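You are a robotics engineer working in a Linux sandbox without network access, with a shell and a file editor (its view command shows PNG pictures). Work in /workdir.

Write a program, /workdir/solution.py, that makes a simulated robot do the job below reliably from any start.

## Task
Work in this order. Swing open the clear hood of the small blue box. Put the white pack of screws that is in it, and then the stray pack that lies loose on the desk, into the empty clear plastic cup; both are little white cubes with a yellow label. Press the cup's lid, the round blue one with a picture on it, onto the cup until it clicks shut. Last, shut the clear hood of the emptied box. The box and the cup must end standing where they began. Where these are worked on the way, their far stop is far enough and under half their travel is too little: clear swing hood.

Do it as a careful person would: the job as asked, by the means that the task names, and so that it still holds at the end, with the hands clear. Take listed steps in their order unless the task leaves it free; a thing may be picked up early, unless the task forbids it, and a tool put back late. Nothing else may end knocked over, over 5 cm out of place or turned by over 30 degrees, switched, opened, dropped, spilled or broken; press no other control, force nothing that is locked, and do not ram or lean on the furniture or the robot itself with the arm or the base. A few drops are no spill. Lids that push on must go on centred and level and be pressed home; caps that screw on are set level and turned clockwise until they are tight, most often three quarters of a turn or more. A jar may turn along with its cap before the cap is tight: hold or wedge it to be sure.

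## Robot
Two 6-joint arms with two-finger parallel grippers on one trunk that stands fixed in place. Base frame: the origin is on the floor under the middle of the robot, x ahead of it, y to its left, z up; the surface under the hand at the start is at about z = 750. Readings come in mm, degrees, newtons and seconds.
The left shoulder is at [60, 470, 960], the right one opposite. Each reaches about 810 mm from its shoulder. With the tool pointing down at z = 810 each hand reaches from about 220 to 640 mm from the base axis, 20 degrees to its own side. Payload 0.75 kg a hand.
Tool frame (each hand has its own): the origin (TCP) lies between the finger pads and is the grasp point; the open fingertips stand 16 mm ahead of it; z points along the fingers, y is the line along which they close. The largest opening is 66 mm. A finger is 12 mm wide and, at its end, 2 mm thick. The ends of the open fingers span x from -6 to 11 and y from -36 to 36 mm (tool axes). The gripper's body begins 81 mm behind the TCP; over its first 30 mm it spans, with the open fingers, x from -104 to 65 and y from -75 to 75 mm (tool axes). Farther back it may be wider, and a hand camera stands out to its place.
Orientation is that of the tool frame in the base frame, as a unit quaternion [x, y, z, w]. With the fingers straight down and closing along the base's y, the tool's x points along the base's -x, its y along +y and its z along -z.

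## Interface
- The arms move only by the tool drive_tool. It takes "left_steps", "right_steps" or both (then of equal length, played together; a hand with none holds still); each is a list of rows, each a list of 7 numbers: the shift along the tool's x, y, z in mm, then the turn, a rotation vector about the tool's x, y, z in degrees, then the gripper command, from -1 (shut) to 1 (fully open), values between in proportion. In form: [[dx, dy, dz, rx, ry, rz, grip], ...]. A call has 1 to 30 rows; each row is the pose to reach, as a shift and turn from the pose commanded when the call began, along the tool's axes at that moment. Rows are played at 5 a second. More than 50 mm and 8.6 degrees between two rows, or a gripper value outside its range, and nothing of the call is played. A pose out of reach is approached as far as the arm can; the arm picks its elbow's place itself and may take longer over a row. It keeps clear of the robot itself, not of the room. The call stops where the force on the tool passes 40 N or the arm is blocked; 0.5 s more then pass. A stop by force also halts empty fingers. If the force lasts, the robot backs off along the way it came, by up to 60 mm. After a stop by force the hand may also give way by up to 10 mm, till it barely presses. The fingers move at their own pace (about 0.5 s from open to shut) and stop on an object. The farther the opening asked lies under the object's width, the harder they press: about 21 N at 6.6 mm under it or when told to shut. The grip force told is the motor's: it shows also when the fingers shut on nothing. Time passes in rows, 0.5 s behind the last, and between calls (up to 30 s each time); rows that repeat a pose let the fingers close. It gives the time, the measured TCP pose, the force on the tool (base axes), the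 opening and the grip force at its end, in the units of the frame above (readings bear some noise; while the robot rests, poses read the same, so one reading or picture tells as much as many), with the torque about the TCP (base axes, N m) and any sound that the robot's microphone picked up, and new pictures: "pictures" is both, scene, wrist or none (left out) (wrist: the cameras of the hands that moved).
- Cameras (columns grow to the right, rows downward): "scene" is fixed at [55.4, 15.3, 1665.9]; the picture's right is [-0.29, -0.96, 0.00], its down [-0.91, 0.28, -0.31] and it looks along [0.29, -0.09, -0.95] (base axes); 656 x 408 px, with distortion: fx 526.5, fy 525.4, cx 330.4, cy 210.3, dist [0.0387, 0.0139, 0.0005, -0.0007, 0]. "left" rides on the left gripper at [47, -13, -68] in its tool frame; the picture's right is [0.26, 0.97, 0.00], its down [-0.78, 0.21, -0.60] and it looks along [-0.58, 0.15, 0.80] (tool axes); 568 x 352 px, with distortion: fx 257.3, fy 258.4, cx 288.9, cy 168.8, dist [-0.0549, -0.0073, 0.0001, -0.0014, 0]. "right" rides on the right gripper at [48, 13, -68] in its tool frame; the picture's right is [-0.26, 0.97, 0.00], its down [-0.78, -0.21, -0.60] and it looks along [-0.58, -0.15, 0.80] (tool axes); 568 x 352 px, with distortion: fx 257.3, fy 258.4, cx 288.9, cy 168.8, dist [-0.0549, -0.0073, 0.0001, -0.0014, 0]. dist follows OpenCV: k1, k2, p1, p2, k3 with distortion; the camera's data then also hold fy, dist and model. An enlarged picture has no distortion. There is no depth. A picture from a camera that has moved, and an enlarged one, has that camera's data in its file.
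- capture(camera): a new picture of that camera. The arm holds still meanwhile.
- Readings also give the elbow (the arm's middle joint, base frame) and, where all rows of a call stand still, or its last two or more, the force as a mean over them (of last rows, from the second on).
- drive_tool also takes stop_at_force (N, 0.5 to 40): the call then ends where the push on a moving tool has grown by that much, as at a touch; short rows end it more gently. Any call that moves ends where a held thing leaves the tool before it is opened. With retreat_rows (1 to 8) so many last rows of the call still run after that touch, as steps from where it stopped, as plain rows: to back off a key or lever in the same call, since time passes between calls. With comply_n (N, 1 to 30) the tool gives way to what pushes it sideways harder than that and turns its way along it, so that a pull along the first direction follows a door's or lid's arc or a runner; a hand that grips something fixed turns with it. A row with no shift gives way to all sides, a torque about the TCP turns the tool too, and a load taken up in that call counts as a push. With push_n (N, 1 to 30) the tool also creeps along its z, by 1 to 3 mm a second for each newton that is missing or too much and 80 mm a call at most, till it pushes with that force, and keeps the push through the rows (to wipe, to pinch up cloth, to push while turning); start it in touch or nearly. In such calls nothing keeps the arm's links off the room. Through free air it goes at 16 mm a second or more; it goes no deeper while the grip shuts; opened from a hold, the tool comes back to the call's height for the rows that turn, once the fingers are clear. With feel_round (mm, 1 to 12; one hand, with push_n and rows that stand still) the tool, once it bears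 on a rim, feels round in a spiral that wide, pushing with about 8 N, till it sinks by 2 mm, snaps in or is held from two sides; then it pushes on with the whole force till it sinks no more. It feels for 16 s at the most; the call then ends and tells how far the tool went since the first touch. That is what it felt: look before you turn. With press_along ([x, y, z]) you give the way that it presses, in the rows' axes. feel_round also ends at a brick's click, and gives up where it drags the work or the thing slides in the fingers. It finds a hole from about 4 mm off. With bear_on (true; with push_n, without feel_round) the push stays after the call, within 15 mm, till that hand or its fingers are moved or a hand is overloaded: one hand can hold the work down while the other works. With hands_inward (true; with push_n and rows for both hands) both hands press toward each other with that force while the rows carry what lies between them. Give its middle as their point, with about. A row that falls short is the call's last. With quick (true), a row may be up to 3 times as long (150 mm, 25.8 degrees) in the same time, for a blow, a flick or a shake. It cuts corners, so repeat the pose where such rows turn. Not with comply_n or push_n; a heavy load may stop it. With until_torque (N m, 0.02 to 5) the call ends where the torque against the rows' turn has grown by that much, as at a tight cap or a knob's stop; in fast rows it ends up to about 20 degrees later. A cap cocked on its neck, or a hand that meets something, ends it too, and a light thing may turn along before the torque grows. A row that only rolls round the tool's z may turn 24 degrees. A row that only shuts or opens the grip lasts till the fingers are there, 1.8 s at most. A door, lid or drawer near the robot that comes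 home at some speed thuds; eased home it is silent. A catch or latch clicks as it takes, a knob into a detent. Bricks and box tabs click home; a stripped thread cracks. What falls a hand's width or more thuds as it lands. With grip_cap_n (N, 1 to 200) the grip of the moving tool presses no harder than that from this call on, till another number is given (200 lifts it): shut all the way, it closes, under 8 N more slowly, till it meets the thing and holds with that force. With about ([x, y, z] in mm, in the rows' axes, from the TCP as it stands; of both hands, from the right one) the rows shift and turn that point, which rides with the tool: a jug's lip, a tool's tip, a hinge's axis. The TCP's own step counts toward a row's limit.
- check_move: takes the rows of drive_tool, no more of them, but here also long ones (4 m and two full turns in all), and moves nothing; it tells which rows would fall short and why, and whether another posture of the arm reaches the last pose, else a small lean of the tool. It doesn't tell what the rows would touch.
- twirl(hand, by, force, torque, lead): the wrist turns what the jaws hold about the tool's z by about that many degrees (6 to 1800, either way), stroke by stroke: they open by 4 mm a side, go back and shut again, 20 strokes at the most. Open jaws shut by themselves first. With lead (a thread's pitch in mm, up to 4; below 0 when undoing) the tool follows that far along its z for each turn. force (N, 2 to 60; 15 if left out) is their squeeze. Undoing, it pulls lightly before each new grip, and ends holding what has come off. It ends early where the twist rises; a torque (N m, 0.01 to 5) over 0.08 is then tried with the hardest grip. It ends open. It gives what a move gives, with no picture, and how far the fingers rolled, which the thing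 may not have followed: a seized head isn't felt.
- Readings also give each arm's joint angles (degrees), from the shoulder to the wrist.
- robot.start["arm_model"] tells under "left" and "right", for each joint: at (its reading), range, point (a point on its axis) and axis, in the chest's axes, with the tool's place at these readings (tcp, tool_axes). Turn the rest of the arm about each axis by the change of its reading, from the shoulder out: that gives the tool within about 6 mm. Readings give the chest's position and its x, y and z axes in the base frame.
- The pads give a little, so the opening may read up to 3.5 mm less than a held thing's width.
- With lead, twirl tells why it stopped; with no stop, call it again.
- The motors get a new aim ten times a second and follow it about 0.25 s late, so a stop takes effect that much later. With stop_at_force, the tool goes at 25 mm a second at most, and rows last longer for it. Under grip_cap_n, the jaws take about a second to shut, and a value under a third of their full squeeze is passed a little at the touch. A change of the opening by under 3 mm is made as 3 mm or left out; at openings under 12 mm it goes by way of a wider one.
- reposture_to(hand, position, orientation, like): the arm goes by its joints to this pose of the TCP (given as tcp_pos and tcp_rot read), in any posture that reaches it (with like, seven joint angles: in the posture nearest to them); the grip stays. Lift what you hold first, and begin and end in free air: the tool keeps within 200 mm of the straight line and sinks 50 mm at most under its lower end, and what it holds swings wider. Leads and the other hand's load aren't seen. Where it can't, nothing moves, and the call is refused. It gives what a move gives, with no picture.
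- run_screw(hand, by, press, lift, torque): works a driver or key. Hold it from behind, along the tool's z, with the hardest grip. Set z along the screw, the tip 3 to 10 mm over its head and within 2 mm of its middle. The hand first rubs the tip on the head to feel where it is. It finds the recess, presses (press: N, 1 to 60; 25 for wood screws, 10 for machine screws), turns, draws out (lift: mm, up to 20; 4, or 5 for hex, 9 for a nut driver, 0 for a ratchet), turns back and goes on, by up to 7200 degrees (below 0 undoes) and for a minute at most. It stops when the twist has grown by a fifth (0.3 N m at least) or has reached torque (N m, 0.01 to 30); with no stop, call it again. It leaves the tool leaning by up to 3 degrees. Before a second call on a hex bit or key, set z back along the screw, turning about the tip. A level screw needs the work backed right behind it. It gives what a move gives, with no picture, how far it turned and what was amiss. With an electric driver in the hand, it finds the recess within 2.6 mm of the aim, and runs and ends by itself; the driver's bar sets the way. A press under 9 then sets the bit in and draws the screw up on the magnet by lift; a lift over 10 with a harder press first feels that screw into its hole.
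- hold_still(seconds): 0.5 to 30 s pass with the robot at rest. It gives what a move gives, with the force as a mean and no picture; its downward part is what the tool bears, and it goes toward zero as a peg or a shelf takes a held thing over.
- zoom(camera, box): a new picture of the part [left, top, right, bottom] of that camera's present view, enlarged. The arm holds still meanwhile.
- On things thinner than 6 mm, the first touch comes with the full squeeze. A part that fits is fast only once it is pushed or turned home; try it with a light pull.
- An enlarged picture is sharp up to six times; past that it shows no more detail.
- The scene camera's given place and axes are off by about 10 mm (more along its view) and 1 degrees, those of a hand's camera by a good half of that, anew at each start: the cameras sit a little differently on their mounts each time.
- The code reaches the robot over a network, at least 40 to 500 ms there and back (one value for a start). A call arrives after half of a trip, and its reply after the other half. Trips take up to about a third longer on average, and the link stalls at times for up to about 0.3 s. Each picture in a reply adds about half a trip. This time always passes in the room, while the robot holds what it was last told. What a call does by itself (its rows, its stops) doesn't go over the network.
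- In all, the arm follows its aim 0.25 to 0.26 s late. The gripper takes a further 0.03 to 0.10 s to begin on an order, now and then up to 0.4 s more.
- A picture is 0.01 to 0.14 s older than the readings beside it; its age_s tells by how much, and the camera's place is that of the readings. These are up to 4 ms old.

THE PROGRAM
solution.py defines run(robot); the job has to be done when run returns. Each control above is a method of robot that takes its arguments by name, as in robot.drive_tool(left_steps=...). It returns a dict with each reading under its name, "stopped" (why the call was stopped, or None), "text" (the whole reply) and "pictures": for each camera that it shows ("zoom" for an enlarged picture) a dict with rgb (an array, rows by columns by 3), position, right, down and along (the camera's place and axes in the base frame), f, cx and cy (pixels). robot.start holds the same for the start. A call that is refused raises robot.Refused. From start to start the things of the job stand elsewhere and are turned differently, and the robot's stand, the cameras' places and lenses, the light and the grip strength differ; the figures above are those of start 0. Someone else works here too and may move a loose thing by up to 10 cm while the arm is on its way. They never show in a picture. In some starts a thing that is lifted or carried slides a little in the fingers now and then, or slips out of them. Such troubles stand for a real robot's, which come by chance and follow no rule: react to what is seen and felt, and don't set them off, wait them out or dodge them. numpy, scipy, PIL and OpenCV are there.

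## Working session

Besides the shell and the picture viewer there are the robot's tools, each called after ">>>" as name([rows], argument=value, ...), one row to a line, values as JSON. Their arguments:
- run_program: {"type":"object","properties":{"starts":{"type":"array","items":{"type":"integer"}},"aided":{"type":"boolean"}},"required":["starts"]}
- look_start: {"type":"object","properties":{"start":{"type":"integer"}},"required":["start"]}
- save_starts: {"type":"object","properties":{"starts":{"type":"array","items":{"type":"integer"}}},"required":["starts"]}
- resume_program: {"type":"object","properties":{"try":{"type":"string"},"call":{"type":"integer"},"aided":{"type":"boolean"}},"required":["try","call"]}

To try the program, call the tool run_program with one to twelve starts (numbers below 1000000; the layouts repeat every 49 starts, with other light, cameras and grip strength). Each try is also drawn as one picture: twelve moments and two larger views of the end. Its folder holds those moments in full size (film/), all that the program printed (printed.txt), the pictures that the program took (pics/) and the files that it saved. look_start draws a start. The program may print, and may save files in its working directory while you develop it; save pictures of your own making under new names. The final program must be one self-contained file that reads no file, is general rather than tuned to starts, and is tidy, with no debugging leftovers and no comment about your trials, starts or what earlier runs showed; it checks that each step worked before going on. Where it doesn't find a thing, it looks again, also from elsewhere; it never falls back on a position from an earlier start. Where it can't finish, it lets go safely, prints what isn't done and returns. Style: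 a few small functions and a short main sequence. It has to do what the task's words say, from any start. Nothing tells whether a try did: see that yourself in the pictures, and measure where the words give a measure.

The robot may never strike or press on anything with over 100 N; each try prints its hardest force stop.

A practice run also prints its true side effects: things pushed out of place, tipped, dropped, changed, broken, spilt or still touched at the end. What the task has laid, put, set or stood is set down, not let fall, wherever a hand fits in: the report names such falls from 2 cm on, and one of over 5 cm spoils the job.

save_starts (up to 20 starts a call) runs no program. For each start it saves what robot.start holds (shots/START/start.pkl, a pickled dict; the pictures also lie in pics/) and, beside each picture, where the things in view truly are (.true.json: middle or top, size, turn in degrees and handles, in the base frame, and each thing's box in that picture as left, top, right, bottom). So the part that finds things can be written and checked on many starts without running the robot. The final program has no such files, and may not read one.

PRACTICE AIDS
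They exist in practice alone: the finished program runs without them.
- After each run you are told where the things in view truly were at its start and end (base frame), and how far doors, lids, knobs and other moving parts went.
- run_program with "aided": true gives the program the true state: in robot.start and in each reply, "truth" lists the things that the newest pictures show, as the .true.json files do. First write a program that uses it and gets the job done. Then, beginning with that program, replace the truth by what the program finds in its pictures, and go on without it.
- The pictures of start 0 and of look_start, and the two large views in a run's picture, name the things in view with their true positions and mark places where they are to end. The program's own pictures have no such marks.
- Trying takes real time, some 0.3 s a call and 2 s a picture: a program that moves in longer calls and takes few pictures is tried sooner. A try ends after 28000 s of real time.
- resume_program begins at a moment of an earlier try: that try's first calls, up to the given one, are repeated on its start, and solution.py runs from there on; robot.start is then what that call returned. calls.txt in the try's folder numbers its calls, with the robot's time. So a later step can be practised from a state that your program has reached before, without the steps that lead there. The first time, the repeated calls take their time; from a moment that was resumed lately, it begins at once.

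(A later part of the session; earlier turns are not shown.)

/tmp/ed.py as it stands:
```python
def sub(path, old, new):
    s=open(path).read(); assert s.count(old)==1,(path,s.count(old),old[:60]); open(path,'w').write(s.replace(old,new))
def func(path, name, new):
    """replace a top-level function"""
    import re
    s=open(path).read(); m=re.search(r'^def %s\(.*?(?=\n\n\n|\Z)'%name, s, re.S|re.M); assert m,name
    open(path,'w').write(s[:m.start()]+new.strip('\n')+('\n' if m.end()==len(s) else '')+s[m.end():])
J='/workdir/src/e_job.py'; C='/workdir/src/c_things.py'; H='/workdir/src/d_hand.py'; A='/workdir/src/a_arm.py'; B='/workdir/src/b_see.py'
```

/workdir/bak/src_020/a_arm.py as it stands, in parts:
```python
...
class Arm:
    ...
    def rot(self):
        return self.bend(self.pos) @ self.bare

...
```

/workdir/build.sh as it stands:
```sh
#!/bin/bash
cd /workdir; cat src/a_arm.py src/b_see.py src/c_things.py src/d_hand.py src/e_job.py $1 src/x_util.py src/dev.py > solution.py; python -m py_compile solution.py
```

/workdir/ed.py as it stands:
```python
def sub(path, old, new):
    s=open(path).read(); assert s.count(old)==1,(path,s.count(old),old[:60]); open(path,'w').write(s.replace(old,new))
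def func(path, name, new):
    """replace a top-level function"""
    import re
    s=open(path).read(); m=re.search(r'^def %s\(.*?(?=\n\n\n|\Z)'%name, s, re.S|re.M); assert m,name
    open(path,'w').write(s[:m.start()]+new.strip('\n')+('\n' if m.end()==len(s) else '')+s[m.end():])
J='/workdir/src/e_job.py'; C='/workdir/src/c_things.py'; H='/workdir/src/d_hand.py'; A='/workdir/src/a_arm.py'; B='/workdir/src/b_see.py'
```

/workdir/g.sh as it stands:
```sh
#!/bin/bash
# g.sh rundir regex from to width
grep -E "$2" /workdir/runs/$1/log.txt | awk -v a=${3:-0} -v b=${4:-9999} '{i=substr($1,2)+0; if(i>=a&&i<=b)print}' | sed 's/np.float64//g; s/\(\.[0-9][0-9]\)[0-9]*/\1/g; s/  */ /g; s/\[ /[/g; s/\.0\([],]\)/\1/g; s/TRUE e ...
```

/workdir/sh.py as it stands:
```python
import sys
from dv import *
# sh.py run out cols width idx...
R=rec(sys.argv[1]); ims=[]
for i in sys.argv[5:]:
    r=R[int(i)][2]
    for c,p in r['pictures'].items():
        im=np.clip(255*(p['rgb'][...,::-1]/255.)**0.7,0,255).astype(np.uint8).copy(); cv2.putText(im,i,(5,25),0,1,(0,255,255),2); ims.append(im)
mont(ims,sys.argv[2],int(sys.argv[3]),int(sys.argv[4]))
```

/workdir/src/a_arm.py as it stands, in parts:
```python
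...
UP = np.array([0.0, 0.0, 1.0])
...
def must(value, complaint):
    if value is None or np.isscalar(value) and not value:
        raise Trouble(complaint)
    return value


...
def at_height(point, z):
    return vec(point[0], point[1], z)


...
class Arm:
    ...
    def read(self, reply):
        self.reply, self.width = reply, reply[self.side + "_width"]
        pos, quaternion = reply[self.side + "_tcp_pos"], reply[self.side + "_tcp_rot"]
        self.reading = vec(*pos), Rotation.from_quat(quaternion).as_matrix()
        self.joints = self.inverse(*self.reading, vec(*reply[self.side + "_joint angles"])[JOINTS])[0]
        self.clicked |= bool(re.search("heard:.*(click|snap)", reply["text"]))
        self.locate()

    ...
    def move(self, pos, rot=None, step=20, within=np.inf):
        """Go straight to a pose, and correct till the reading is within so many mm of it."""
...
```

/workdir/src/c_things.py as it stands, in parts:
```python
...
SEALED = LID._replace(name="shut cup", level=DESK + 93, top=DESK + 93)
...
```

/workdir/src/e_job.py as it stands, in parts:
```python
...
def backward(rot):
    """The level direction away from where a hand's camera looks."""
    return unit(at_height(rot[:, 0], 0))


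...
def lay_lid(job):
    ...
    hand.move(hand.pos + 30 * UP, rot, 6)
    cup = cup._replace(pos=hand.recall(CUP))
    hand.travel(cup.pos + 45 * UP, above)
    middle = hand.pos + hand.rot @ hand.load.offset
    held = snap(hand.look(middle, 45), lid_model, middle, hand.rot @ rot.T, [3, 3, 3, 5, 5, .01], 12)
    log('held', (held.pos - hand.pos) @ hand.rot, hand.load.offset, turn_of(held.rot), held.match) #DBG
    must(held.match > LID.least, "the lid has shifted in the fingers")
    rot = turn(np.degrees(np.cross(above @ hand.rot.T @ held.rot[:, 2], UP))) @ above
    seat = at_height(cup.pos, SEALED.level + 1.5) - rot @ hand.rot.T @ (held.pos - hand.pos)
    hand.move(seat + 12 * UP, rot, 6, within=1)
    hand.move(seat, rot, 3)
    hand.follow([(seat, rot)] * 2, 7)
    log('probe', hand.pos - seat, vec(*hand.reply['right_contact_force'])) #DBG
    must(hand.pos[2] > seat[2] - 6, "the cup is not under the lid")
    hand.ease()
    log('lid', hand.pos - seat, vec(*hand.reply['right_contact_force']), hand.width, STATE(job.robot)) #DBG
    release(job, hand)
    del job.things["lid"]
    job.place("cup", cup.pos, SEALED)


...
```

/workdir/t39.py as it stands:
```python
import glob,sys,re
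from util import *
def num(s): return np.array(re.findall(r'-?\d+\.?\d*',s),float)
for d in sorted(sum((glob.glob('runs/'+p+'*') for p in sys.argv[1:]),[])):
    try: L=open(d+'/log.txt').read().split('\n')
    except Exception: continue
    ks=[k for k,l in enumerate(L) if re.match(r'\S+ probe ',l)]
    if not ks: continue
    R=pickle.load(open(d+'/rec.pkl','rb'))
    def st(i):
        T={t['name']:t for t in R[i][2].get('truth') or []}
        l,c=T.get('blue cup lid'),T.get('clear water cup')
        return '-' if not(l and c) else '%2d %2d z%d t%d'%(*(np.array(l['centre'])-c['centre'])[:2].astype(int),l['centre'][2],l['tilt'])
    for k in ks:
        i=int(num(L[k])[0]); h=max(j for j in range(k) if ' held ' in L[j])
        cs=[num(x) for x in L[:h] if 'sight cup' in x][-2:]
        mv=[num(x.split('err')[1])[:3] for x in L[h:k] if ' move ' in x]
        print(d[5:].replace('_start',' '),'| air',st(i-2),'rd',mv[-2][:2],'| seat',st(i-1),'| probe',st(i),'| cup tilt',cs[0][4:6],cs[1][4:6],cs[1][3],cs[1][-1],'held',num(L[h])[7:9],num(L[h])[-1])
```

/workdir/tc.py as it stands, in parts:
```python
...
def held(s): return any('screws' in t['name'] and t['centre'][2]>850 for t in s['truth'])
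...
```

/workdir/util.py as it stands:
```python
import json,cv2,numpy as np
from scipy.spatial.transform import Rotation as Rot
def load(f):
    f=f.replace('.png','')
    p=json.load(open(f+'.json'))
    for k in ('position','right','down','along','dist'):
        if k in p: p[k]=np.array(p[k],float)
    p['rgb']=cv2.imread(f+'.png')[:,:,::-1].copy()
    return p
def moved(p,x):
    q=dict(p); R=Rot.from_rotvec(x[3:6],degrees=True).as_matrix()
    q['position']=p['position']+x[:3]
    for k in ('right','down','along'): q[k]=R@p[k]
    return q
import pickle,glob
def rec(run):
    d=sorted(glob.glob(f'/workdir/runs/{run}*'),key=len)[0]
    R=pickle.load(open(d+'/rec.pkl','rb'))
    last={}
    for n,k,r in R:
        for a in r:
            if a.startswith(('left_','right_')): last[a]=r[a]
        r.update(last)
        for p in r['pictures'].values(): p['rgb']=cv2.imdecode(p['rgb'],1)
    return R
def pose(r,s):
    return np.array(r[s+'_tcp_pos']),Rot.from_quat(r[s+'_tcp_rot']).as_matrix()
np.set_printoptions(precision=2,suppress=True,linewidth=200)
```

```bash
cd /workdir && python - <<'E'
exec(open('/workdir/ed.py').read())
sub(J,'''    seat = at_height(cup.pos, SEALED.level + 1.5) - rot @ hand.rot.T @ (held.pos - hand.pos)
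    hand.move(seat + 12 * UP, rot, 6, within=1)
''','''    seat = at_height(cup.pos, SEALED.level) - 0.5 * backward(rot) - rot @ hand.rot.T @ (held.pos - hand.pos)
    hand.move(seat + 12 * UP, rot, 6, within=1)
''')
sub(J,'must(hand.pos[2] > seat[2] - 6,','must(hand.pos[2] > seat[2] - 5.5,')
E
./build.sh; python -c "print([ (n,n%49) for n in range(1223,1237)])"
```

```text
[(1223, 47), (1224, 48), (1225, 0), (1226, 1), (1227, 2), (1228, 3), (1229, 4), (1230, 5), (1231, 6), (1232, 7), (1233, 8), (1234, 9), (1235, 10), (1236, 11)]
```

>>> run_program(starts=[1223,1224,1225,1226,1227,1228,1229,1231,1232,1233,1234,1235], aided=true)

```text
start 1223: the program ran to its end; ended at 458 s after 248 calls; force stops 0; side effects: none; picture: runs/056_start1223/film.png
truly, at the start (base frame, mm): clear swing hood middle [518.0, 125.0, 803.0], turned to -0.0 degrees (shut 0.0, open 72.0); sealed pack of screws middle [517.0, 125.0, 765.0], turned -90.0 degrees; clear water cup middle [338.0, -15.0, 795.0], turned -162.0 degrees; sealed pack of screws middle [254.0, -82.0, 761.0], turned -47.0 degrees; blue cup lid middle [480.0, -200.0, 863.0], turned -90.0 degrees; white talc bottle middle [480.0, -200.0, 803.0], turned -90.0 degrees; blue bottle cap middle [588.0, 329.0, 1061.0], turned -50.0 degrees; blue swing-hood box middle [529.0, 125.0, 772.0], turned -90.0 degrees; large water bottle middle [588.0, 329.0, 907.0], turned -50.0 degrees; loudspeaker module middle [584.0, -118.0, 755.0], turned -87.0 degrees; white phone battery middle [633.0, -96.0, 755.0], turned -87.0 degrees; used tissue wad middle [646.0, -151.0, 753.0]; opened grey phone middle [647.0, -95.0, 753.0], turned -87.0 degrees; red precision screwdriver middle [659.0, 4.0, 754.0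], turned -131.0 degrees
truly, at the end (base frame, mm): clear swing hood middle [515.0, 126.0, 803.0], turned to -0.0 degrees (shut 0.0, open 72.0); clear water cup middle [336.0, -11.0, 795.0], turned -164.0 degrees; blue bottle cap middle [588.0, 329.0, 1061.0], turned -50.0 degrees; large water bottle middle [588.0, 329.0, 907.0], turned -50.0 degrees; light blue taped cable middle [586.0, -603.0, 713.0]
truly, parts that move: clear swing hood turns from 0 (shut) to 72 (open) degrees: -0 at the start, -0 to 72 on the way, -0 at the end; watch bracelet end turns from 0 (shut) to 100 (open) degrees: -0 at the start, -0 to -0 on the way, -0 at the end
Done.

start 1224: the program ran to its end; ended at 570 s after 280 calls; force stops 0; side effects: none; picture: runs/056_start1224/film.png
truly, at the start (base frame, mm): clear swing hood middle [418.0, 125.0, 803.0], turned to -0.0 degrees (shut 0.0, open 72.0); sealed pack of screws middle [417.0, 125.0, 765.0], turned -90.0 degrees; clear water cup middle [224.0, 47.0, 795.0], turned 128.0 degrees; sealed pack of screws middle [302.0, -123.0, 761.0], turned -113.0 degrees; blue bottle cap middle [488.0, 329.0, 1061.0], turned -50.0 degrees; blue cup lid middle [380.0, -200.0, 863.0], turned -90.0 degrees; large water bottle middle [488.0, 329.0, 907.0], turned -50.0 degrees; blue swing-hood box middle [429.0, 125.0, 772.0], turned -90.0 degrees; white talc bottle middle [380.0, -200.0, 803.0], turned -90.0 degrees; red precision screwdriver middle [559.0, 4.0, 754.0], turned -131.0 degrees; steel wristwatch middle [682.0, 113.0, 899.0], turned -62.0 degrees; loudspeaker module middle [484.0, -118.0, 755.0], turned -87.0 degrees; small black screwdriver middle [604.0, 93.0, 753.0], turned 58.0 degrees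; watch bracelet end middle [710.0, 128.0, 897.0], turned to -0.0 degrees (shut 0.0, open 100.0); blue pry stick middle [623.0, 65.0, 753.0], turned -120.0 degrees; white phone battery middle [533.0, -96.0, 755.0], turned -87.0 degrees
truly, at the end (base frame, mm): clear swing hood middle [420.0, 118.0, 803.0], turned to -0.0 degrees (shut 0.0, open 72.0); clear water cup middle [223.0, 47.0, 795.0], turned 129.0 degrees; sealed pack of screws middle [224.0, 47.0, 803.0], turned 177.0 degrees; blue bottle cap middle [488.0, 329.0, 1061.0], turned -50.0 degrees; large water bottle middle [488.0, 329.0, 907.0], turned -50.0 degrees; black head mount plate middle [474.0, -444.0, 758.0], turned -86.0 degrees; light blue taped cable middle [486.0, -603.0, 713.0]; short side strap middle [472.0, -409.0, 757.0]; black head strap middle [518.0, -446.0, 759.0]; blue cup lid middle [223.0, 47.0, 840.0], turned -75.0 degrees; white talc bottle cap middle [380.0, -200.0, 855.0], turned -90.0 degrees
truly, parts that move: clear swing hood turns from 0 (shut) to 72 (open) degrees: -0 at the start, -0 to 72 on the way, -0 at the end; watch bracelet end turns from 0 (shut) to 100 (open) degrees: -0 at the start, -0 to -0 on the way, -0 at the end; warmer switch slides from 0 (shut) to 16 (open) mm: -0 at the start, -0 to -0 on the way, -0 at the end
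Done.

start 1225: the program ran to its end; ended at 601 s after 270 calls; force stops 0; side effects: none; picture: runs/056_start1225/film.png
truly, at the start (base frame, mm): clear swing hood middle [418.0, 75.0, 803.0], turned to -0.0 degrees (shut 0.0, open 72.0); sealed pack of screws middle [417.0, 75.0, 765.0], turned -90.0 degrees; clear water cup middle [337.0, 113.0, 795.0], turned -91.0 degrees; sealed pack of screws middle [289.0, -217.0, 761.0], turned -124.0 degrees; blue bottle cap middle [488.0, 279.0, 1061.0], turned -50.0 degrees; blue cup lid middle [380.0, -250.0, 863.0], turned -90.0 degrees; large water bottle middle [488.0, 279.0, 907.0], turned -50.0 degrees; white talc bottle middle [380.0, -250.0, 803.0], turned -90.0 degrees; blue swing-hood box middle [429.0, 75.0, 772.0], turned -90.0 degrees; loudspeaker module middle [484.0, -168.0, 755.0], turned -87.0 degrees; white phone battery middle [533.0, -146.0, 755.0], turned -87.0 degrees; opened grey phone middle [547.0, -145.0, 753.0], turned -87.0 degrees; red precision screwdriver middle [559.0, -46.0, 754.0], turned -131.0 degrees; used tissue wad middle [546.0, -201.0, 753.0]; steel wristwatch middle [682.0, 63.0, 899.0], turned -62.0 degrees; black main board middle [597.0, -142.0, 755.0], turned -87.0 degrees
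truly, at the end (base frame, mm): clear swing hood middle [410.0, 76.0, 803.0], turned to -0.0 degrees (shut 0.0, open 72.0); sealed pack of screws middle [341.0, 115.0, 781.0], turned 154.0 degrees; clear water cup middle [341.0, 115.0, 795.0], turned -91.0 degrees; sealed pack of screws middle [339.0, 114.0, 803.0], turned -39.0 degrees; blue bottle cap middle [488.0, 279.0, 1061.0], turned -50.0 degrees; large water bottle middle [488.0, 279.0, 907.0], turned -50.0 degrees; black head mount plate middle [474.0, -494.0, 758.0], turned -86.0 degrees; short side strap middle [472.0, -459.0, 757.0]; blue cup lid middle [341.0, 115.0, 840.0], turned -62.0 degrees; black head strap middle [518.0, -496.0, 759.0]; light blue taped cable middle [486.0, -653.0, 713.0]; white talc bottle cap middle [380.0, -250.0, 855.0], turned -90.0 degrees; white talc bottle middle [380.0, -250.0, 803.0], turned -90.0 degrees
truly, parts that move: clear swing hood turns from 0 (shut) to 72 (open) degrees: -0 at the start, -0 to 72 on the way, -0 at the end; watch bracelet end turns from 0 (shut) to 100 (open) degrees: -0 at the start, -0 to -0 on the way, -0 at the end; warmer switch slides from 0 (shut) to 16 (open) mm: -0 at the start, -0 to -0 on the way, -0 at the end
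Done.

start 1226: the program ran to its end; ended at 601 s after 306 calls; force stops 0; side effects: none; picture: runs/056_start1226/film.png
truly, at the start (base frame, mm): clear swing hood middle [468.0, 25.0, 803.0], turned to -0.0 degrees (shut 0.0, open 72.0); sealed pack of screws middle [467.0, 25.0, 765.0], turned -90.0 degrees; clear water cup middle [378.0, -58.0, 795.0], turned 158.0 degrees; sealed pack of screws middle [237.0, -280.0, 761.0], turned -103.0 degrees; blue cup lid middle [430.0, -300.0, 863.0], turned -90.0 degrees; blue bottle cap middle [538.0, 229.0, 1061.0], turned -50.0 degrees; white talc bottle middle [430.0, -300.0, 803.0], turned -90.0 degrees; large water bottle middle [538.0, 229.0, 907.0], turned -50.0 degrees; blue swing-hood box middle [479.0, 25.0, 772.0], turned -90.0 degrees; loudspeaker module middle [534.0, -218.0, 755.0], turned -87.0 degrees
truly, at the end (base frame, mm): clear swing hood middle [468.0, 27.0, 803.0], turned to -0.0 degrees (shut 0.0, open 72.0); clear water cup middle [379.0, -57.0, 795.0], turned 167.0 degrees; blue bottle cap middle [538.0, 229.0, 1061.0], turned -50.0 degrees; black head mount plate middle [524.0, -545.0, 758.0], turned -86.0 degrees; white talc bottle cap middle [430.0, -300.0, 855.0], turned -90.0 degrees; short side strap middle [522.0, -509.0, 757.0]; large water bottle middle [538.0, 229.0, 907.0], turned -50.0 degrees; black head strap middle [568.0, -547.0, 759.0]; white talc bottle middle [430.0, -300.0, 803.0], turned -90.0 degrees; warmer switch middle [487.0, 664.0, 783.0], slid to -0.0 (shut 0.0, open 16.0); light blue taped cable middle [536.0, -703.0, 713.0]
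truly, parts that move: clear swing hood turns from 0 (shut) to 72 (open) degrees: -0 at the start, -0 to 72 on the way, -0 at the end; warmer switch slides from 0 (shut) to 16 (open) mm: -0 at the start, -0 to -0 on the way, -0 at the end; watch bracelet end turns from 0 (shut) to 100 (open) degrees: -0 at the start, -0 to -0 on the way, -0 at the end
Done.

start 1227: the program ran to its end; ended at 1138 s after 495 calls; force stops 0; side effects: none; picture: runs/056_start1227/film.png
truly, at the start (base frame, mm): clear swing hood middle [468.0, 75.0, 803.0], turned to -0.0 degrees (shut 0.0, open 72.0); sealed pack of screws middle [467.0, 75.0, 765.0], turned -90.0 degrees; clear water cup middle [437.0, -6.0, 795.0], turned 178.0 degrees; sealed pack of screws middle [379.0, -285.0, 761.0], turned -128.0 degrees; blue cup lid middle [430.0, -250.0, 863.0], turned -90.0 degrees; white talc bottle middle [430.0, -250.0, 803.0], turned -90.0 degrees; blue bottle cap middle [538.0, 279.0, 1061.0], turned -50.0 degrees; loudspeaker module middle [534.0, -168.0, 755.0], turned -87.0 degrees; white phone battery middle [583.0, -146.0, 755.0], turned -87.0 degrees; used tissue wad middle [596.0, -201.0, 753.0]; opened grey phone middle [597.0, -145.0, 753.0], turned -87.0 degrees; large water bottle middle [538.0, 279.0, 907.0], turned -50.0 degrees; green main board middle [616.0, -300.0, 755.0], turned 112.0 degrees; red precision screwdriver middle [609.0, -46.0, 754.0], turned -131.0 degrees; blue swing-hood box middle [479.0, 75.0, 772.0], turned -90.0 degrees; black main board middle [646.0, -142.0, 755.0], turned -87.0 degrees
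truly, at the end (base frame, mm): clear swing hood middle [463.0, 73.0, 803.0], turned to -0.0 degrees (shut 0.0, open 72.0); sealed pack of screws middle [437.0, -6.0, 780.0], turned -145.0 degrees; clear water cup middle [436.0, -6.0, 795.0], turned 178.0 degrees; blue bottle cap middle [538.0, 279.0, 1061.0], turned -50.0 degrees; large water bottle middle [538.0, 279.0, 907.0], turned -50.0 degrees; black head mount plate middle [524.0, -495.0, 758.0], turned -86.0 degrees; short side strap middle [522.0, -459.0, 757.0]; black head strap middle [568.0, -497.0, 759.0]; light blue taped cable middle [536.0, -653.0, 713.0]; white talc bottle cap middle [430.0, -250.0, 855.0], turned -90.0 degrees
truly, parts that move: clear swing hood turns from 0 (shut) to 72 (open) degrees: -0 at the start, -0 to 72 on the way, -0 at the end; warmer switch slides from 0 (shut) to 16 (open) mm: -0 at the start, -0 to -0 on the way, -0 at the end; watch bracelet end turns from 0 (shut) to 100 (open) degrees: -0 at the start, -0 to -0 on the way, -0 at the end
Trouble: the cup is not where it was
Trouble: the cup is not where it was
Trouble: the cup is not where it was
The cup does not show.
Trouble: a thing is not to be seen
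Done.

start 1228: the program ran to its end; ended at 552 s after 267 calls; force stops 0; side effects: none; picture: runs/056_start1228/film.png
truly, at the start (base frame, mm): clear swing hood middle [568.0, 175.0, 803.0], turned to -0.0 degrees (shut 0.0, open 72.0); sealed pack of screws middle [567.0, 175.0, 765.0], turned -90.0 degrees; clear water cup middle [306.0, 51.0, 795.0], turned -2.0 degrees; sealed pack of screws middle [405.0, -132.0, 761.0], turned 112.0 degrees; blue cup lid middle [530.0, -150.0, 863.0], turned -90.0 degrees; white talc bottle middle [530.0, -150.0, 803.0], turned -90.0 degrees; blue bottle cap middle [638.0, 379.0, 1061.0], turned -50.0 degrees; loudspeaker module middle [634.0, -68.0, 755.0], turned -87.0 degrees; blue swing-hood box middle [579.0, 175.0, 772.0], turned -90.0 degrees; large water bottle middle [638.0, 379.0, 907.0], turned -50.0 degrees; white phone battery middle [683.0, -46.0, 755.0], turned -87.0 degrees
truly, at the end (base frame, mm): clear swing hood middle [565.0, 174.0, 803.0], turned to -0.0 degrees (shut 0.0, open 72.0); sealed pack of screws middle [305.0, 50.0, 781.0], turned 154.0 degrees; clear water cup middle [305.0, 49.0, 795.0], turned -2.0 degrees; sealed pack of screws middle [304.0, 52.0, 803.0], turned 45.0 degrees; large water bottle middle [638.0, 379.0, 907.0], turned -50.0 degrees; blue cup lid middle [305.0, 49.0, 840.0], turned -143.0 degrees
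truly, parts that move: clear swing hood turns from 0 (shut) to 72 (open) degrees: -0 at the start, -0 to 72 on the way, -0 at the end; watch bracelet end turns from 0 (shut) to 100 (open) degrees: -0 at the start, -0 to -0 on the way, -0 at the end
Trouble: the pack is not where it was
Done.

start 1229: the program ran to its end; ended at 482 s after 247 calls; force stops 0; side effects: none; picture: runs/056_start1229/film.png
truly, at the start (base frame, mm): clear swing hood middle [468.0, 75.0, 803.0], turned to -0.0 degrees (shut 0.0, open 72.0); sealed pack of screws middle [467.0, 75.0, 765.0], turned -90.0 degrees; clear water cup middle [394.0, -167.0, 795.0], turned -61.0 degrees; sealed pack of screws middle [286.0, -129.0, 761.0], turned -5.0 degrees; blue cup lid middle [430.0, -250.0, 863.0], turned -90.0 degrees; blue bottle cap middle [538.0, 279.0, 1061.0], turned -50.0 degrees; blue swing-hood box middle [479.0, 75.0, 772.0], turned -90.0 degrees; white talc bottle middle [430.0, -250.0, 803.0], turned -90.0 degrees; large water bottle middle [538.0, 279.0, 907.0], turned -50.0 degrees; loudspeaker module middle [534.0, -168.0, 755.0], turned -87.0 degrees; red precision screwdriver middle [609.0, -46.0, 754.0], turned -131.0 degrees
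truly, at the end (base frame, mm): clear swing hood middle [469.0, 75.0, 803.0], turned to -0.0 degrees (shut 0.0, open 72.0); clear water cup middle [393.0, -166.0, 795.0], turned -48.0 degrees; blue bottle cap middle [538.0, 279.0, 1061.0], turned -50.0 degrees; large water bottle middle [538.0, 279.0, 907.0], turned -50.0 degrees; black head mount plate middle [524.0, -495.0, 758.0], turned -86.0 degrees; short side strap middle [522.0, -459.0, 757.0]; black head strap middle [568.0, -497.0, 759.0]; light blue taped cable middle [536.0, -653.0, 713.0]; white talc bottle cap middle [430.0, -250.0, 855.0], turned -90.0 degrees
truly, parts that move: clear swing hood turns from 0 (shut) to 72 (open) degrees: -0 at the start, -0 to 72 on the way, -0 at the end; watch bracelet end turns from 0 (shut) to 100 (open) degrees: -0 at the start, -0 to -0 on the way, -0 at the end
Done.

start 1231: the program ran to its end; ended at 567 s after 250 calls; force stops 0; side effects: none; picture: runs/056_start1231/film.png
truly, at the start (base frame, mm): clear swing hood middle [468.0, 125.0, 803.0], turned to -0.0 degrees (shut 0.0, open 72.0); sealed pack of screws middle [467.0, 125.0, 765.0], turned -90.0 degrees; clear water cup middle [396.0, -81.0, 795.0], turned -2.0 degrees; sealed pack of screws middle [346.0, -263.0, 761.0], turned 82.0 degrees; blue cup lid middle [430.0, -200.0, 863.0], turned -90.0 degrees; white talc bottle middle [430.0, -200.0, 803.0], turned -90.0 degrees; blue bottle cap middle [538.0, 329.0, 1061.0], turned -50.0 degrees; large water bottle middle [538.0, 329.0, 907.0], turned -50.0 degrees; blue swing-hood box middle [479.0, 125.0, 772.0], turned -90.0 degrees; loudspeaker module middle [534.0, -118.0, 755.0], turned -87.0 degrees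; white phone battery middle [583.0, -96.0, 755.0], turned -87.0 degrees; used tissue wad middle [596.0, -151.0, 753.0]; opened grey phone middle [597.0, -95.0, 753.0], turned -87.0 degrees; red precision screwdriver middle [609.0, 4.0, 754.0], turned -131.0 degrees; green main board middle [616.0, -250.0, 755.0], turned 112.0 degrees; black main board middle [646.0, -92.0, 755.0], turned -87.0 degrees
truly, at the end (base frame, mm): clear swing hood middle [471.0, 120.0, 803.0], turned to -0.0 degrees (shut 0.0, open 72.0); clear water cup middle [397.0, -79.0, 795.0], turned -3.0 degrees; blue bottle cap middle [538.0, 329.0, 1061.0], turned -50.0 degrees; large water bottle middle [538.0, 329.0, 907.0], turned -50.0 degrees; black head mount plate middle [524.0, -445.0, 758.0], turned -86.0 degrees; light blue taped cable middle [536.0, -603.0, 713.0]; short side strap middle [522.0, -409.0, 757.0]; black head strap middle [568.0, -447.0, 759.0]
truly, parts that move: clear swing hood turns from 0 (shut) to 72 (open) degrees: -0 at the start, -0 to 72 on the way, -0 at the end; watch bracelet end turns from 0 (shut) to 100 (open) degrees: -0 at the start, -0 to -0 on the way, -0 at the end
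Done.

start 1232: the program ran to its end; ended at 468 s after 231 calls; force stops 0; side effects: none; picture: runs/056_start1232/film.png
truly, at the start (base frame, mm): clear swing hood middle [468.0, 25.0, 803.0], turned to -0.0 degrees (shut 0.0, open 72.0); sealed pack of screws middle [467.0, 25.0, 765.0], turned -90.0 degrees; clear water cup middle [379.0, -175.0, 795.0], turned 100.0 degrees; sealed pack of screws middle [304.0, -185.0, 761.0], turned 147.0 degrees; large water bottle middle [538.0, 229.0, 907.0], turned -50.0 degrees; blue swing-hood box middle [479.0, 25.0, 772.0], turned -90.0 degrees; blue cup lid middle [430.0, -300.0, 863.0], turned -90.0 degrees; white talc bottle middle [430.0, -300.0, 803.0], turned -90.0 degrees; red precision screwdriver middle [609.0, -96.0, 754.0], turned -131.0 degrees; steel wristwatch middle [732.0, 13.0, 899.0], turned -62.0 degrees; small black screwdriver middle [654.0, -7.0, 753.0], turned 58.0 degrees; blue pry stick middle [673.0, -35.0, 753.0], turned -120.0 degrees; watch bracelet end middle [760.0, 28.0, 897.0], turned to -0.0 degrees (shut 0.0, open 100.0); clear tool bag middle [675.0, -31.0, 755.0]; loudspeaker module middle [534.0, -218.0, 755.0], turned -87.0 degrees
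truly, at the end (base frame, mm): clear swing hood middle [466.0, 29.0, 803.0], turned to -0.0 degrees (shut 0.0, open 72.0); clear water cup middle [379.0, -176.0, 795.0], turned 101.0 degrees; black head mount plate middle [524.0, -544.0, 758.0], turned -86.0 degrees; large water bottle middle [538.0, 229.0, 907.0], turned -50.0 degrees; short side strap middle [522.0, -509.0, 757.0]; white talc bottle cap middle [430.0, -300.0, 855.0], turned -90.0 degrees; black head strap middle [568.0, -546.0, 759.0]; white talc bottle middle [430.0, -300.0, 803.0], turned -90.0 degrees; light blue taped cable middle [536.0, -703.0, 713.0]
truly, parts that move: clear swing hood turns from 0 (shut) to 72 (open) degrees: -0 at the start, -0 to 72 on the way, -0 at the end; watch bracelet end turns from 0 (shut) to 100 (open) degrees: -0 at the start, -0 to -0 on the way, -0 at the end; warmer switch slides from 0 (shut) to 16 (open) mm: -0 at the start, -0 to -0 on the way, -0 at the end
Done.

start 1233: the program ran to its end; ended at 563 s after 255 calls; force stops 0; side effects: none; picture: runs/056_start1233/film.png
truly, at the start (base frame, mm): clear swing hood middle [518.0, 125.0, 803.0], turned to -0.0 degrees (shut 0.0, open 72.0); sealed pack of screws middle [517.0, 125.0, 765.0], turned -90.0 degrees; clear water cup middle [430.0, -89.0, 795.0], turned 37.0 degrees; sealed pack of screws middle [324.0, -119.0, 761.0], turned -154.0 degrees; blue cup lid middle [480.0, -200.0, 863.0], turned -90.0 degrees; white talc bottle middle [480.0, -200.0, 803.0], turned -90.0 degrees; blue swing-hood box middle [529.0, 125.0, 772.0], turned -90.0 degrees; large water bottle middle [588.0, 329.0, 907.0], turned -50.0 degrees; loudspeaker module middle [584.0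, -118.0, 755.0], turned -87.0 degrees; red precision screwdriver middle [659.0, 4.0, 754.0], turned -131.0 degrees; white phone battery middle [633.0, -96.0, 755.0], turned -87.0 degrees; used tissue wad middle [646.0, -151.0, 753.0]; opened grey phone middle [647.0, -95.0, 753.0], turned -87.0 degrees
truly, at the end (base frame, mm): clear swing hood middle [519.0, 123.0, 803.0], turned to -0.0 degrees (shut 0.0, open 72.0); clear water cup middle [426.0, -87.0, 795.0], turned 33.0 degrees; large water bottle middle [588.0, 329.0, 907.0], turned -50.0 degrees; black head mount plate middle [574.0, -445.0, 758.0], turned -86.0 degrees; light blue taped cable middle [586.0, -603.0, 713.0]
truly, parts that move: clear swing hood turns from 0 (shut) to 72 (open) degrees: -0 at the start, -0 to 72 on the way, -0 at the end; watch bracelet end turns from 0 (shut) to 100 (open) degrees: -0 at the start, -0 to -0 on the way, -0 at the end
Done.

start 1234: the program ran to its end; ended at 582 s after 296 calls; force stops 0; side effects: none; picture: runs/056_start1234/film.png
truly, at the start (base frame, mm): clear swing hood middle [518.0, 75.0, 803.0], turned to -0.0 degrees (shut 0.0, open 72.0); sealed pack of screws middle [517.0, 75.0, 765.0], turned -90.0 degrees; clear water cup middle [408.0, -180.0, 795.0], turned -30.0 degrees; sealed pack of screws middle [308.0, -332.0, 761.0], turned -63.0 degrees; blue cup lid middle [480.0, -250.0, 863.0], turned -90.0 degrees; white talc bottle middle [480.0, -250.0, 803.0], turned -90.0 degrees; blue swing-hood box middle [529.0, 75.0, 772.0], turned -90.0 degrees; blue bottle cap middle [588.0, 279.0, 1061.0], turned -50.0 degrees; large water bottle middle [588.0, 279.0, 907.0], turned -50.0 degrees; loudspeaker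 module middle [584.0, -168.0, 755.0], turned -87.0 degrees; white phone battery middle [633.0, -146.0, 755.0], turned -87.0 degrees; red precision screwdriver middle [659.0, -46.0, 754.0], turned -131.0 degrees; used tissue wad middle [646.0, -201.0, 753.0]; opened grey phone middle [647.0, -145.0, 753.0], turned -87.0 degrees; green main board middle [666.0, -300.0, 755.0], turned 112.0 degrees; short side strap middle [572.0, -459.0, 757.0]
truly, at the end (base frame, mm): clear swing hood middle [514.0, 77.0, 803.0], turned to -0.0 degrees (shut 0.0, open 72.0); clear water cup middle [406.0, -181.0, 795.0], turned -27.0 degrees; blue bottle cap middle [588.0, 279.0, 1061.0], turned -50.0 degrees; large water bottle middle [588.0, 279.0, 907.0], turned -50.0 degrees; black head mount plate middle [574.0, -495.0, 758.0], turned -86.0 degrees; short side strap middle [572.0, -459.0, 757.0]; white talc bottle cap middle [480.0, -250.0, 855.0], turned -90.0 degrees; light blue taped cable middle [586.0, -653.0, 713.0]
truly, parts that move: clear swing hood turns from 0 (shut) to 72 (open) degrees: -0 at the start, -0 to 72 on the way, -0 at the end; watch bracelet end turns from 0 (shut) to 100 (open) degrees: -0 at the start, -0 to -0 on the way, -0 at the end
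Trouble: the pack is not where it was
Done.

start 1235: the program ran to its end; ended at 478 s after 260 calls; force stops 0; side effects: none; picture: runs/056_start1235/film.png
truly, at the start (base frame, mm): clear swing hood middle [468.0, 25.0, 803.0], turned to -0.0 degrees (shut 0.0, open 72.0); sealed pack of screws middle [467.0, 25.0, 765.0], turned -90.0 degrees; clear water cup middle [307.0, -84.0, 795.0], turned 75.0 degrees; sealed pack of screws middle [284.0, -200.0, 761.0], turned -172.0 degrees; large water bottle middle [538.0, 229.0, 907.0], turned -50.0 degrees; blue swing-hood box middle [479.0, 25.0, 772.0], turned -90.0 degrees; blue cup lid middle [430.0, -300.0, 863.0], turned -90.0 degrees; white talc bottle middle [430.0, -300.0, 803.0], turned -90.0 degrees; red precision screwdriver middle [609.0, -96.0, 754.0], turned -131.0 degrees; steel wristwatch middle [732.0, 12.0, 899.0], turned -62.0 degrees; small black screwdriver middle [654.0, -7.0, 753.0], turned 58.0 degrees; watch bracelet end middle [760.0, 28.0, 897.0], turned to -0.0 degrees (shut 0.0, open 100.0); blue pry stick middle [673.0, -35.0, 753.0], turned -120.0 degrees; clear tool bag middle [675.0, -31.0, 755.0]
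truly, at the end (base frame, mm): clear swing hood middle [467.0, 27.0, 803.0], turned to -0.0 degrees (shut 0.0, open 72.0); clear water cup middle [305.0, -84.0, 795.0], turned 72.0 degrees; black head mount plate middle [524.0, -545.0, 758.0], turned -86.0 degrees; large water bottle middle [538.0, 229.0, 907.0], turned -50.0 degrees; short side strap middle [522.0, -509.0, 757.0]; white talc bottle cap middle [430.0, -300.0, 855.0], turned -90.0 degrees; black head strap middle [568.0, -547.0, 759.0]; white talc bottle middle [430.0, -300.0, 803.0], turned -90.0 degrees; light blue taped cable middle [536.0, -703.0, 713.0]
truly, parts that move: clear swing hood turns from 0 (shut) to 72 (open) degrees: -0 at the start, -0 to 72 on the way, -0 at the end; watch bracelet end turns from 0 (shut) to 100 (open) degrees: -0 at the start, -0 to -0 on the way, -0 at the end; warmer switch slides from 0 (shut) to 16 (open) mm: -0 at the start, -0 to -0 on the way, -0 at the end
Done.
```

```bash
cd /workdir; python au.py 056 | cut -c1-200; python t39.py 056 | cut -c1-95;  ./g.sh 056_start1227 'sight cup|TROUBLE|survey cup|drop' 100 400 180 | head -40
```

```text
056_start1223 lift 0 tilt {} off {'cup': 4, 'box': 3} lid [([0, 0, 46], 1)] press ['16'] ['197:snap', '237:click'] []
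056_start1224 lift 0 tilt {} off {'box': 7} lid [([1, 0, 45], 0)] press [] ['200:snap', '244:click'] []
056_start1225 lift 0 tilt {} off {'cup': 4, 'box': 8} lid [([0, 1, 45], 1)] press [] ['193:snap', '231:click'] []
056_start1226 lift 2.0 tilt {'box': 3} off {'box': 3} lid [([0, 0, 46], 0)] press ['16'] ['228:snap', '269:click'] []
056_start1227 lift 0 tilt {} off {'box': 5} lid [([0, 0, 47], 0)] press ['12'] ['418:snap', '484:click'] [('187', 'the cup is not where it was '), ('235', 'the cup is not where it was '), ('283', 'the
056_start1228 lift 0 tilt {} off {'cup': 2, 'box': 3} lid [([0, 0, 45], 0)] press [] ['210:snap', '256:click'] [('101', 'the pack is not where it was ')]
056_start1229 lift 0 tilt {} off {} lid [([0, 0, 46], 0)] press ['16'] ['194:snap', '236:click'] []
056_start1231 lift 0 tilt {} off {'cup': 2, 'box': 5} lid [([-1, -1, 46], 0)] press ['12'] ['197:snap', '239:click'] []
056_start1232 lift 2.0 tilt {'box': 2} off {'box': 5} lid [([0, 0, 45], 0)] press [] ['178:snap', '220:click'] []
056_start1233 lift 0 tilt {} off {'cup': 4, 'box': 2} lid [([-1, -1, 45], 1)] press [] ['203:snap', '244:click'] []
056_start1234 lift 1.0 tilt {} off {'cup': 2, 'box': 4} lid [([0, 0, 46], 1)] press ['19'] ['245:snap', '285:click'] [('110', 'the pack is not where it was ')]
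056_start1235 lift 1.0 tilt {'box': 2} off {'cup': 2, 'box': 2} lid [([0, -1, 46], 0)] press ['12'] ['209:snap', '249:click'] []
056 1223 | air  0  1 z852 t1 rd [ 0.1 -0.6] | seat  0 -1 z842 t1 | probe  0 -1 z841 t1 | cup ti
056 1224 | air -1  0 z851 t1 rd [ 0.  -0.8] | seat  0  1 z841 t0 | probe  0  1 z840 t1 | cup ti
056 1225 | air  0  2 z850 t1 rd [-0.1 -0.9] | seat  1  1 z841 t1 | probe  1  1 z841 t1 | cup ti
056 1226 | air  0  1 z852 t1 rd [0.  0.3] | seat  0  0 z841 t1 | probe  0  0 z841 t0 | cup tilt
056 1227 | air  1  0 z854 t0 rd [1.  0.4] | seat -1  0 z843 t0 | probe  0 -1 z841 t0 | cup tilt
056 1228 | air  0  1 z852 t1 rd [ 0.3 -0.1] | seat  0  1 z842 t1 | probe  0  0 z840 t0 | cup ti
056 1229 | air  0  0 z853 t1 rd [-0.2  0.3] | seat  0 -2 z843 t1 | probe  0 -1 z841 t0 | cup ti
056 1231 | air -1  0 z852 t1 rd [-0.3 -0. ] | seat -1  0 z842 t0 | probe -1 -1 z840 t0 | cup ti
056 1232 | air  0  0 z851 t0 rd [ 0.3 -0.5] | seat  1  0 z841 t1 | probe  0  0 z840 t0 | cup ti
056 1233 | air  0  1 z852 t1 rd [0.7 1.4] | seat  0 -1 z841 t0 | probe -1 -1 z840 t1 | cup tilt
056 1234 | air -1  0 z852 t1 rd [-0.   0.3] | seat -1  0 z841 t1 | probe  0  0 z841 t1 | cup ti
056 1235 | air  0  0 z853 t1 rd [0.5 0.4] | seat -1  0 z842 t1 | probe  0 -1 z841 t0 | cup tilt
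[137] right sight cup [430.2 -64.4 839.1] [-1.3 -1.7 0. ] [] 0.5
[139] right sight cup [430.1 -60.5 839.8] [-0.7 -0.3 -0. ] [] 0.53
[142] drop [('hood', 71.9, [457, 76, 788]), ('screws', [422, -60, 840], 14), ('cup', [425, -61, 795], 0), ('screws', [379, -285, 761], 0), ('lid', [430, -250, 863], 0)]
[146] right sight cup [427.4 -60. 840.2] [-0.5 0.1 -0. ] [] 0.61
[187] right sight cup [419.2 -7.2 839.2] [1.4 -0.4 0. ] [] 0.22
[187] TROUBLE the cup is not where it was [('hood', 71.9, [457, 76, 788]), ('screws', [426, -61, 783], 6), ('cup', [425, -62, 795], 0), ('screws', [359, -39, 933], 15), ('lid', [43
[205] survey cup 839.5 [415.9 -59.4 841.4] [19.3 19.4 26.7 31.9 62.5 63.2] e [-9.1 2.6] 
[220] right sight cup [421.8 -62.6 842.1] [0.3 0.2 -0.1] [] 0.71
[235] right sight cup [423.8 -60.1 839.9] [0.2 -0.4 -0. ] [] 0.28
[235] TROUBLE the cup is not where it was [('hood', 71.9, [457, 76, 788]), ('screws', [426, -61, 783], 6), ('cup', [425, -62, 795], 0), ('screws', [355, -34, 932], 0), ('lid', [430
[253] survey cup 839.5 [415.7 -59.2 841.6] [20.8 25.8 25.8 30.8 61.5 63.9] e [-9.3 2.8] 
[268] right sight cup [422.1 -63.1 842. ] [0.3 0.2 -0.1] [] 0.76
[283] right sight cup [424.2 -60.2 840. ] [0.9 -1. 0. ] [] 0.28
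[283] TROUBLE the cup is not where it was [('hood', 71.9, [457, 76, 788]), ('screws', [426, -61, 783], 6), ('cup', [425, -62, 795], 0), ('screws', [359, -33, 935], 0), ('lid', [430
[324] survey cup 839.5 [527.8 297.8 840.7] [28.3 30.4 32.7 37.4 40.9 53. ] e [102.8 359.8] 
[324] TROUBLE a thing is not to be seen [('hood', 71.9, [457, 76, 788]), ('screws', [426, -61, 783], 6), ('cup', [425, -62, 795], 0), ('screws', [317, -12, 761], 0), ('lid', [430, 
[336] survey cup 839.5 [415.7 -59.2 841.4] [21.7 25.6 28.3 32.1 61.7 64. ] e [-9.3 2.8] 
[351] right sight cup [422.2 -63.6 842. ] [0.3 0.1 -0.1] [] 0.76
[366] right sight cup [424.3 -60.4 840.1] [0.9 -1.2 -0. ] [] 0.33
[368] right sight cup [424.9 -60.5 840.4] [-0.6 0.6 -0. ] [] 0.54
[373] drop [('hood', 71.9, [457, 76, 788]), ('screws', [426, -61, 783], 6), ('cup', [425, -62, 795], 0), ('screws', [424, -59, 834], 4), ('lid', [430, -250, 863], 0)]
[377] right sight cup [424.5 -60.7 840. ] [-0.5 0.7 -0. ] [] 0.58
[380] right sight cup [424.4 -60.6 840.1] [-0.8 0.4 -0. ] [] 0.56
[382] right sight cup [424.8 -60.4 840.1] [-0.5 0.6 -0. ] [] 0.65
```

```bash
cd /workdir && ls && wc -l src/* && python sh.py 056_start1227 v/a.png 3 430 187 235 283
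```

```text
__pycache__
au.py
bak
build.sh
dv.py
ed.py
em.py
ev.py
ff.py
ff2.py
final.sh
fm.npy
g.sh
jumps.py
kin.py
lg.sh
lib0.py
mk11.py
mkexp.sh
mkin.py
mkset.py
mont.py
names.py
pics
plan.py
runs
sh.py
shots
sim.py
simall.sh
simm.py
simp.py
slides.py
solution.py
src
start0
t1.py
t10.py
t11.py
t12.py
t13.py
t14.py
t15.py
t16.py
t17.py
t18.py
t19.py
t2.py
t20.py
t21.py
t22.py
t23.py
t24.py
t25.py
t26.py
t27.py
t28.py
t29.py
t3.py
t30.py
t31.py
t32.py
t33.py
t34.py
t35.py
t36.py
t37.py
t38.py
t39.py
t4.py
t40.py
t5.py
t6.py
t7.py
t8.py
t9.py
tab.py
tb.py
tb2.py
tb3.py
tc.py
tr.py
tw.py
tx.py
util.py
v
x1.py
x10.py
x2.py
x3.py
x4.py
x5.py
x6.py
x7.py
x8.py
x9.py
    6 src/0_head.py
  239 src/a_arm.py
  163 src/b_see.py
  110 src/c_things.py
  124 src/d_hand.py
   35 src/dev.py
  715 src/e_job.py
  106 src/old_b_see.py
  314 src/old_e_job.py
   24 src/x_util.py
 1836 total
```

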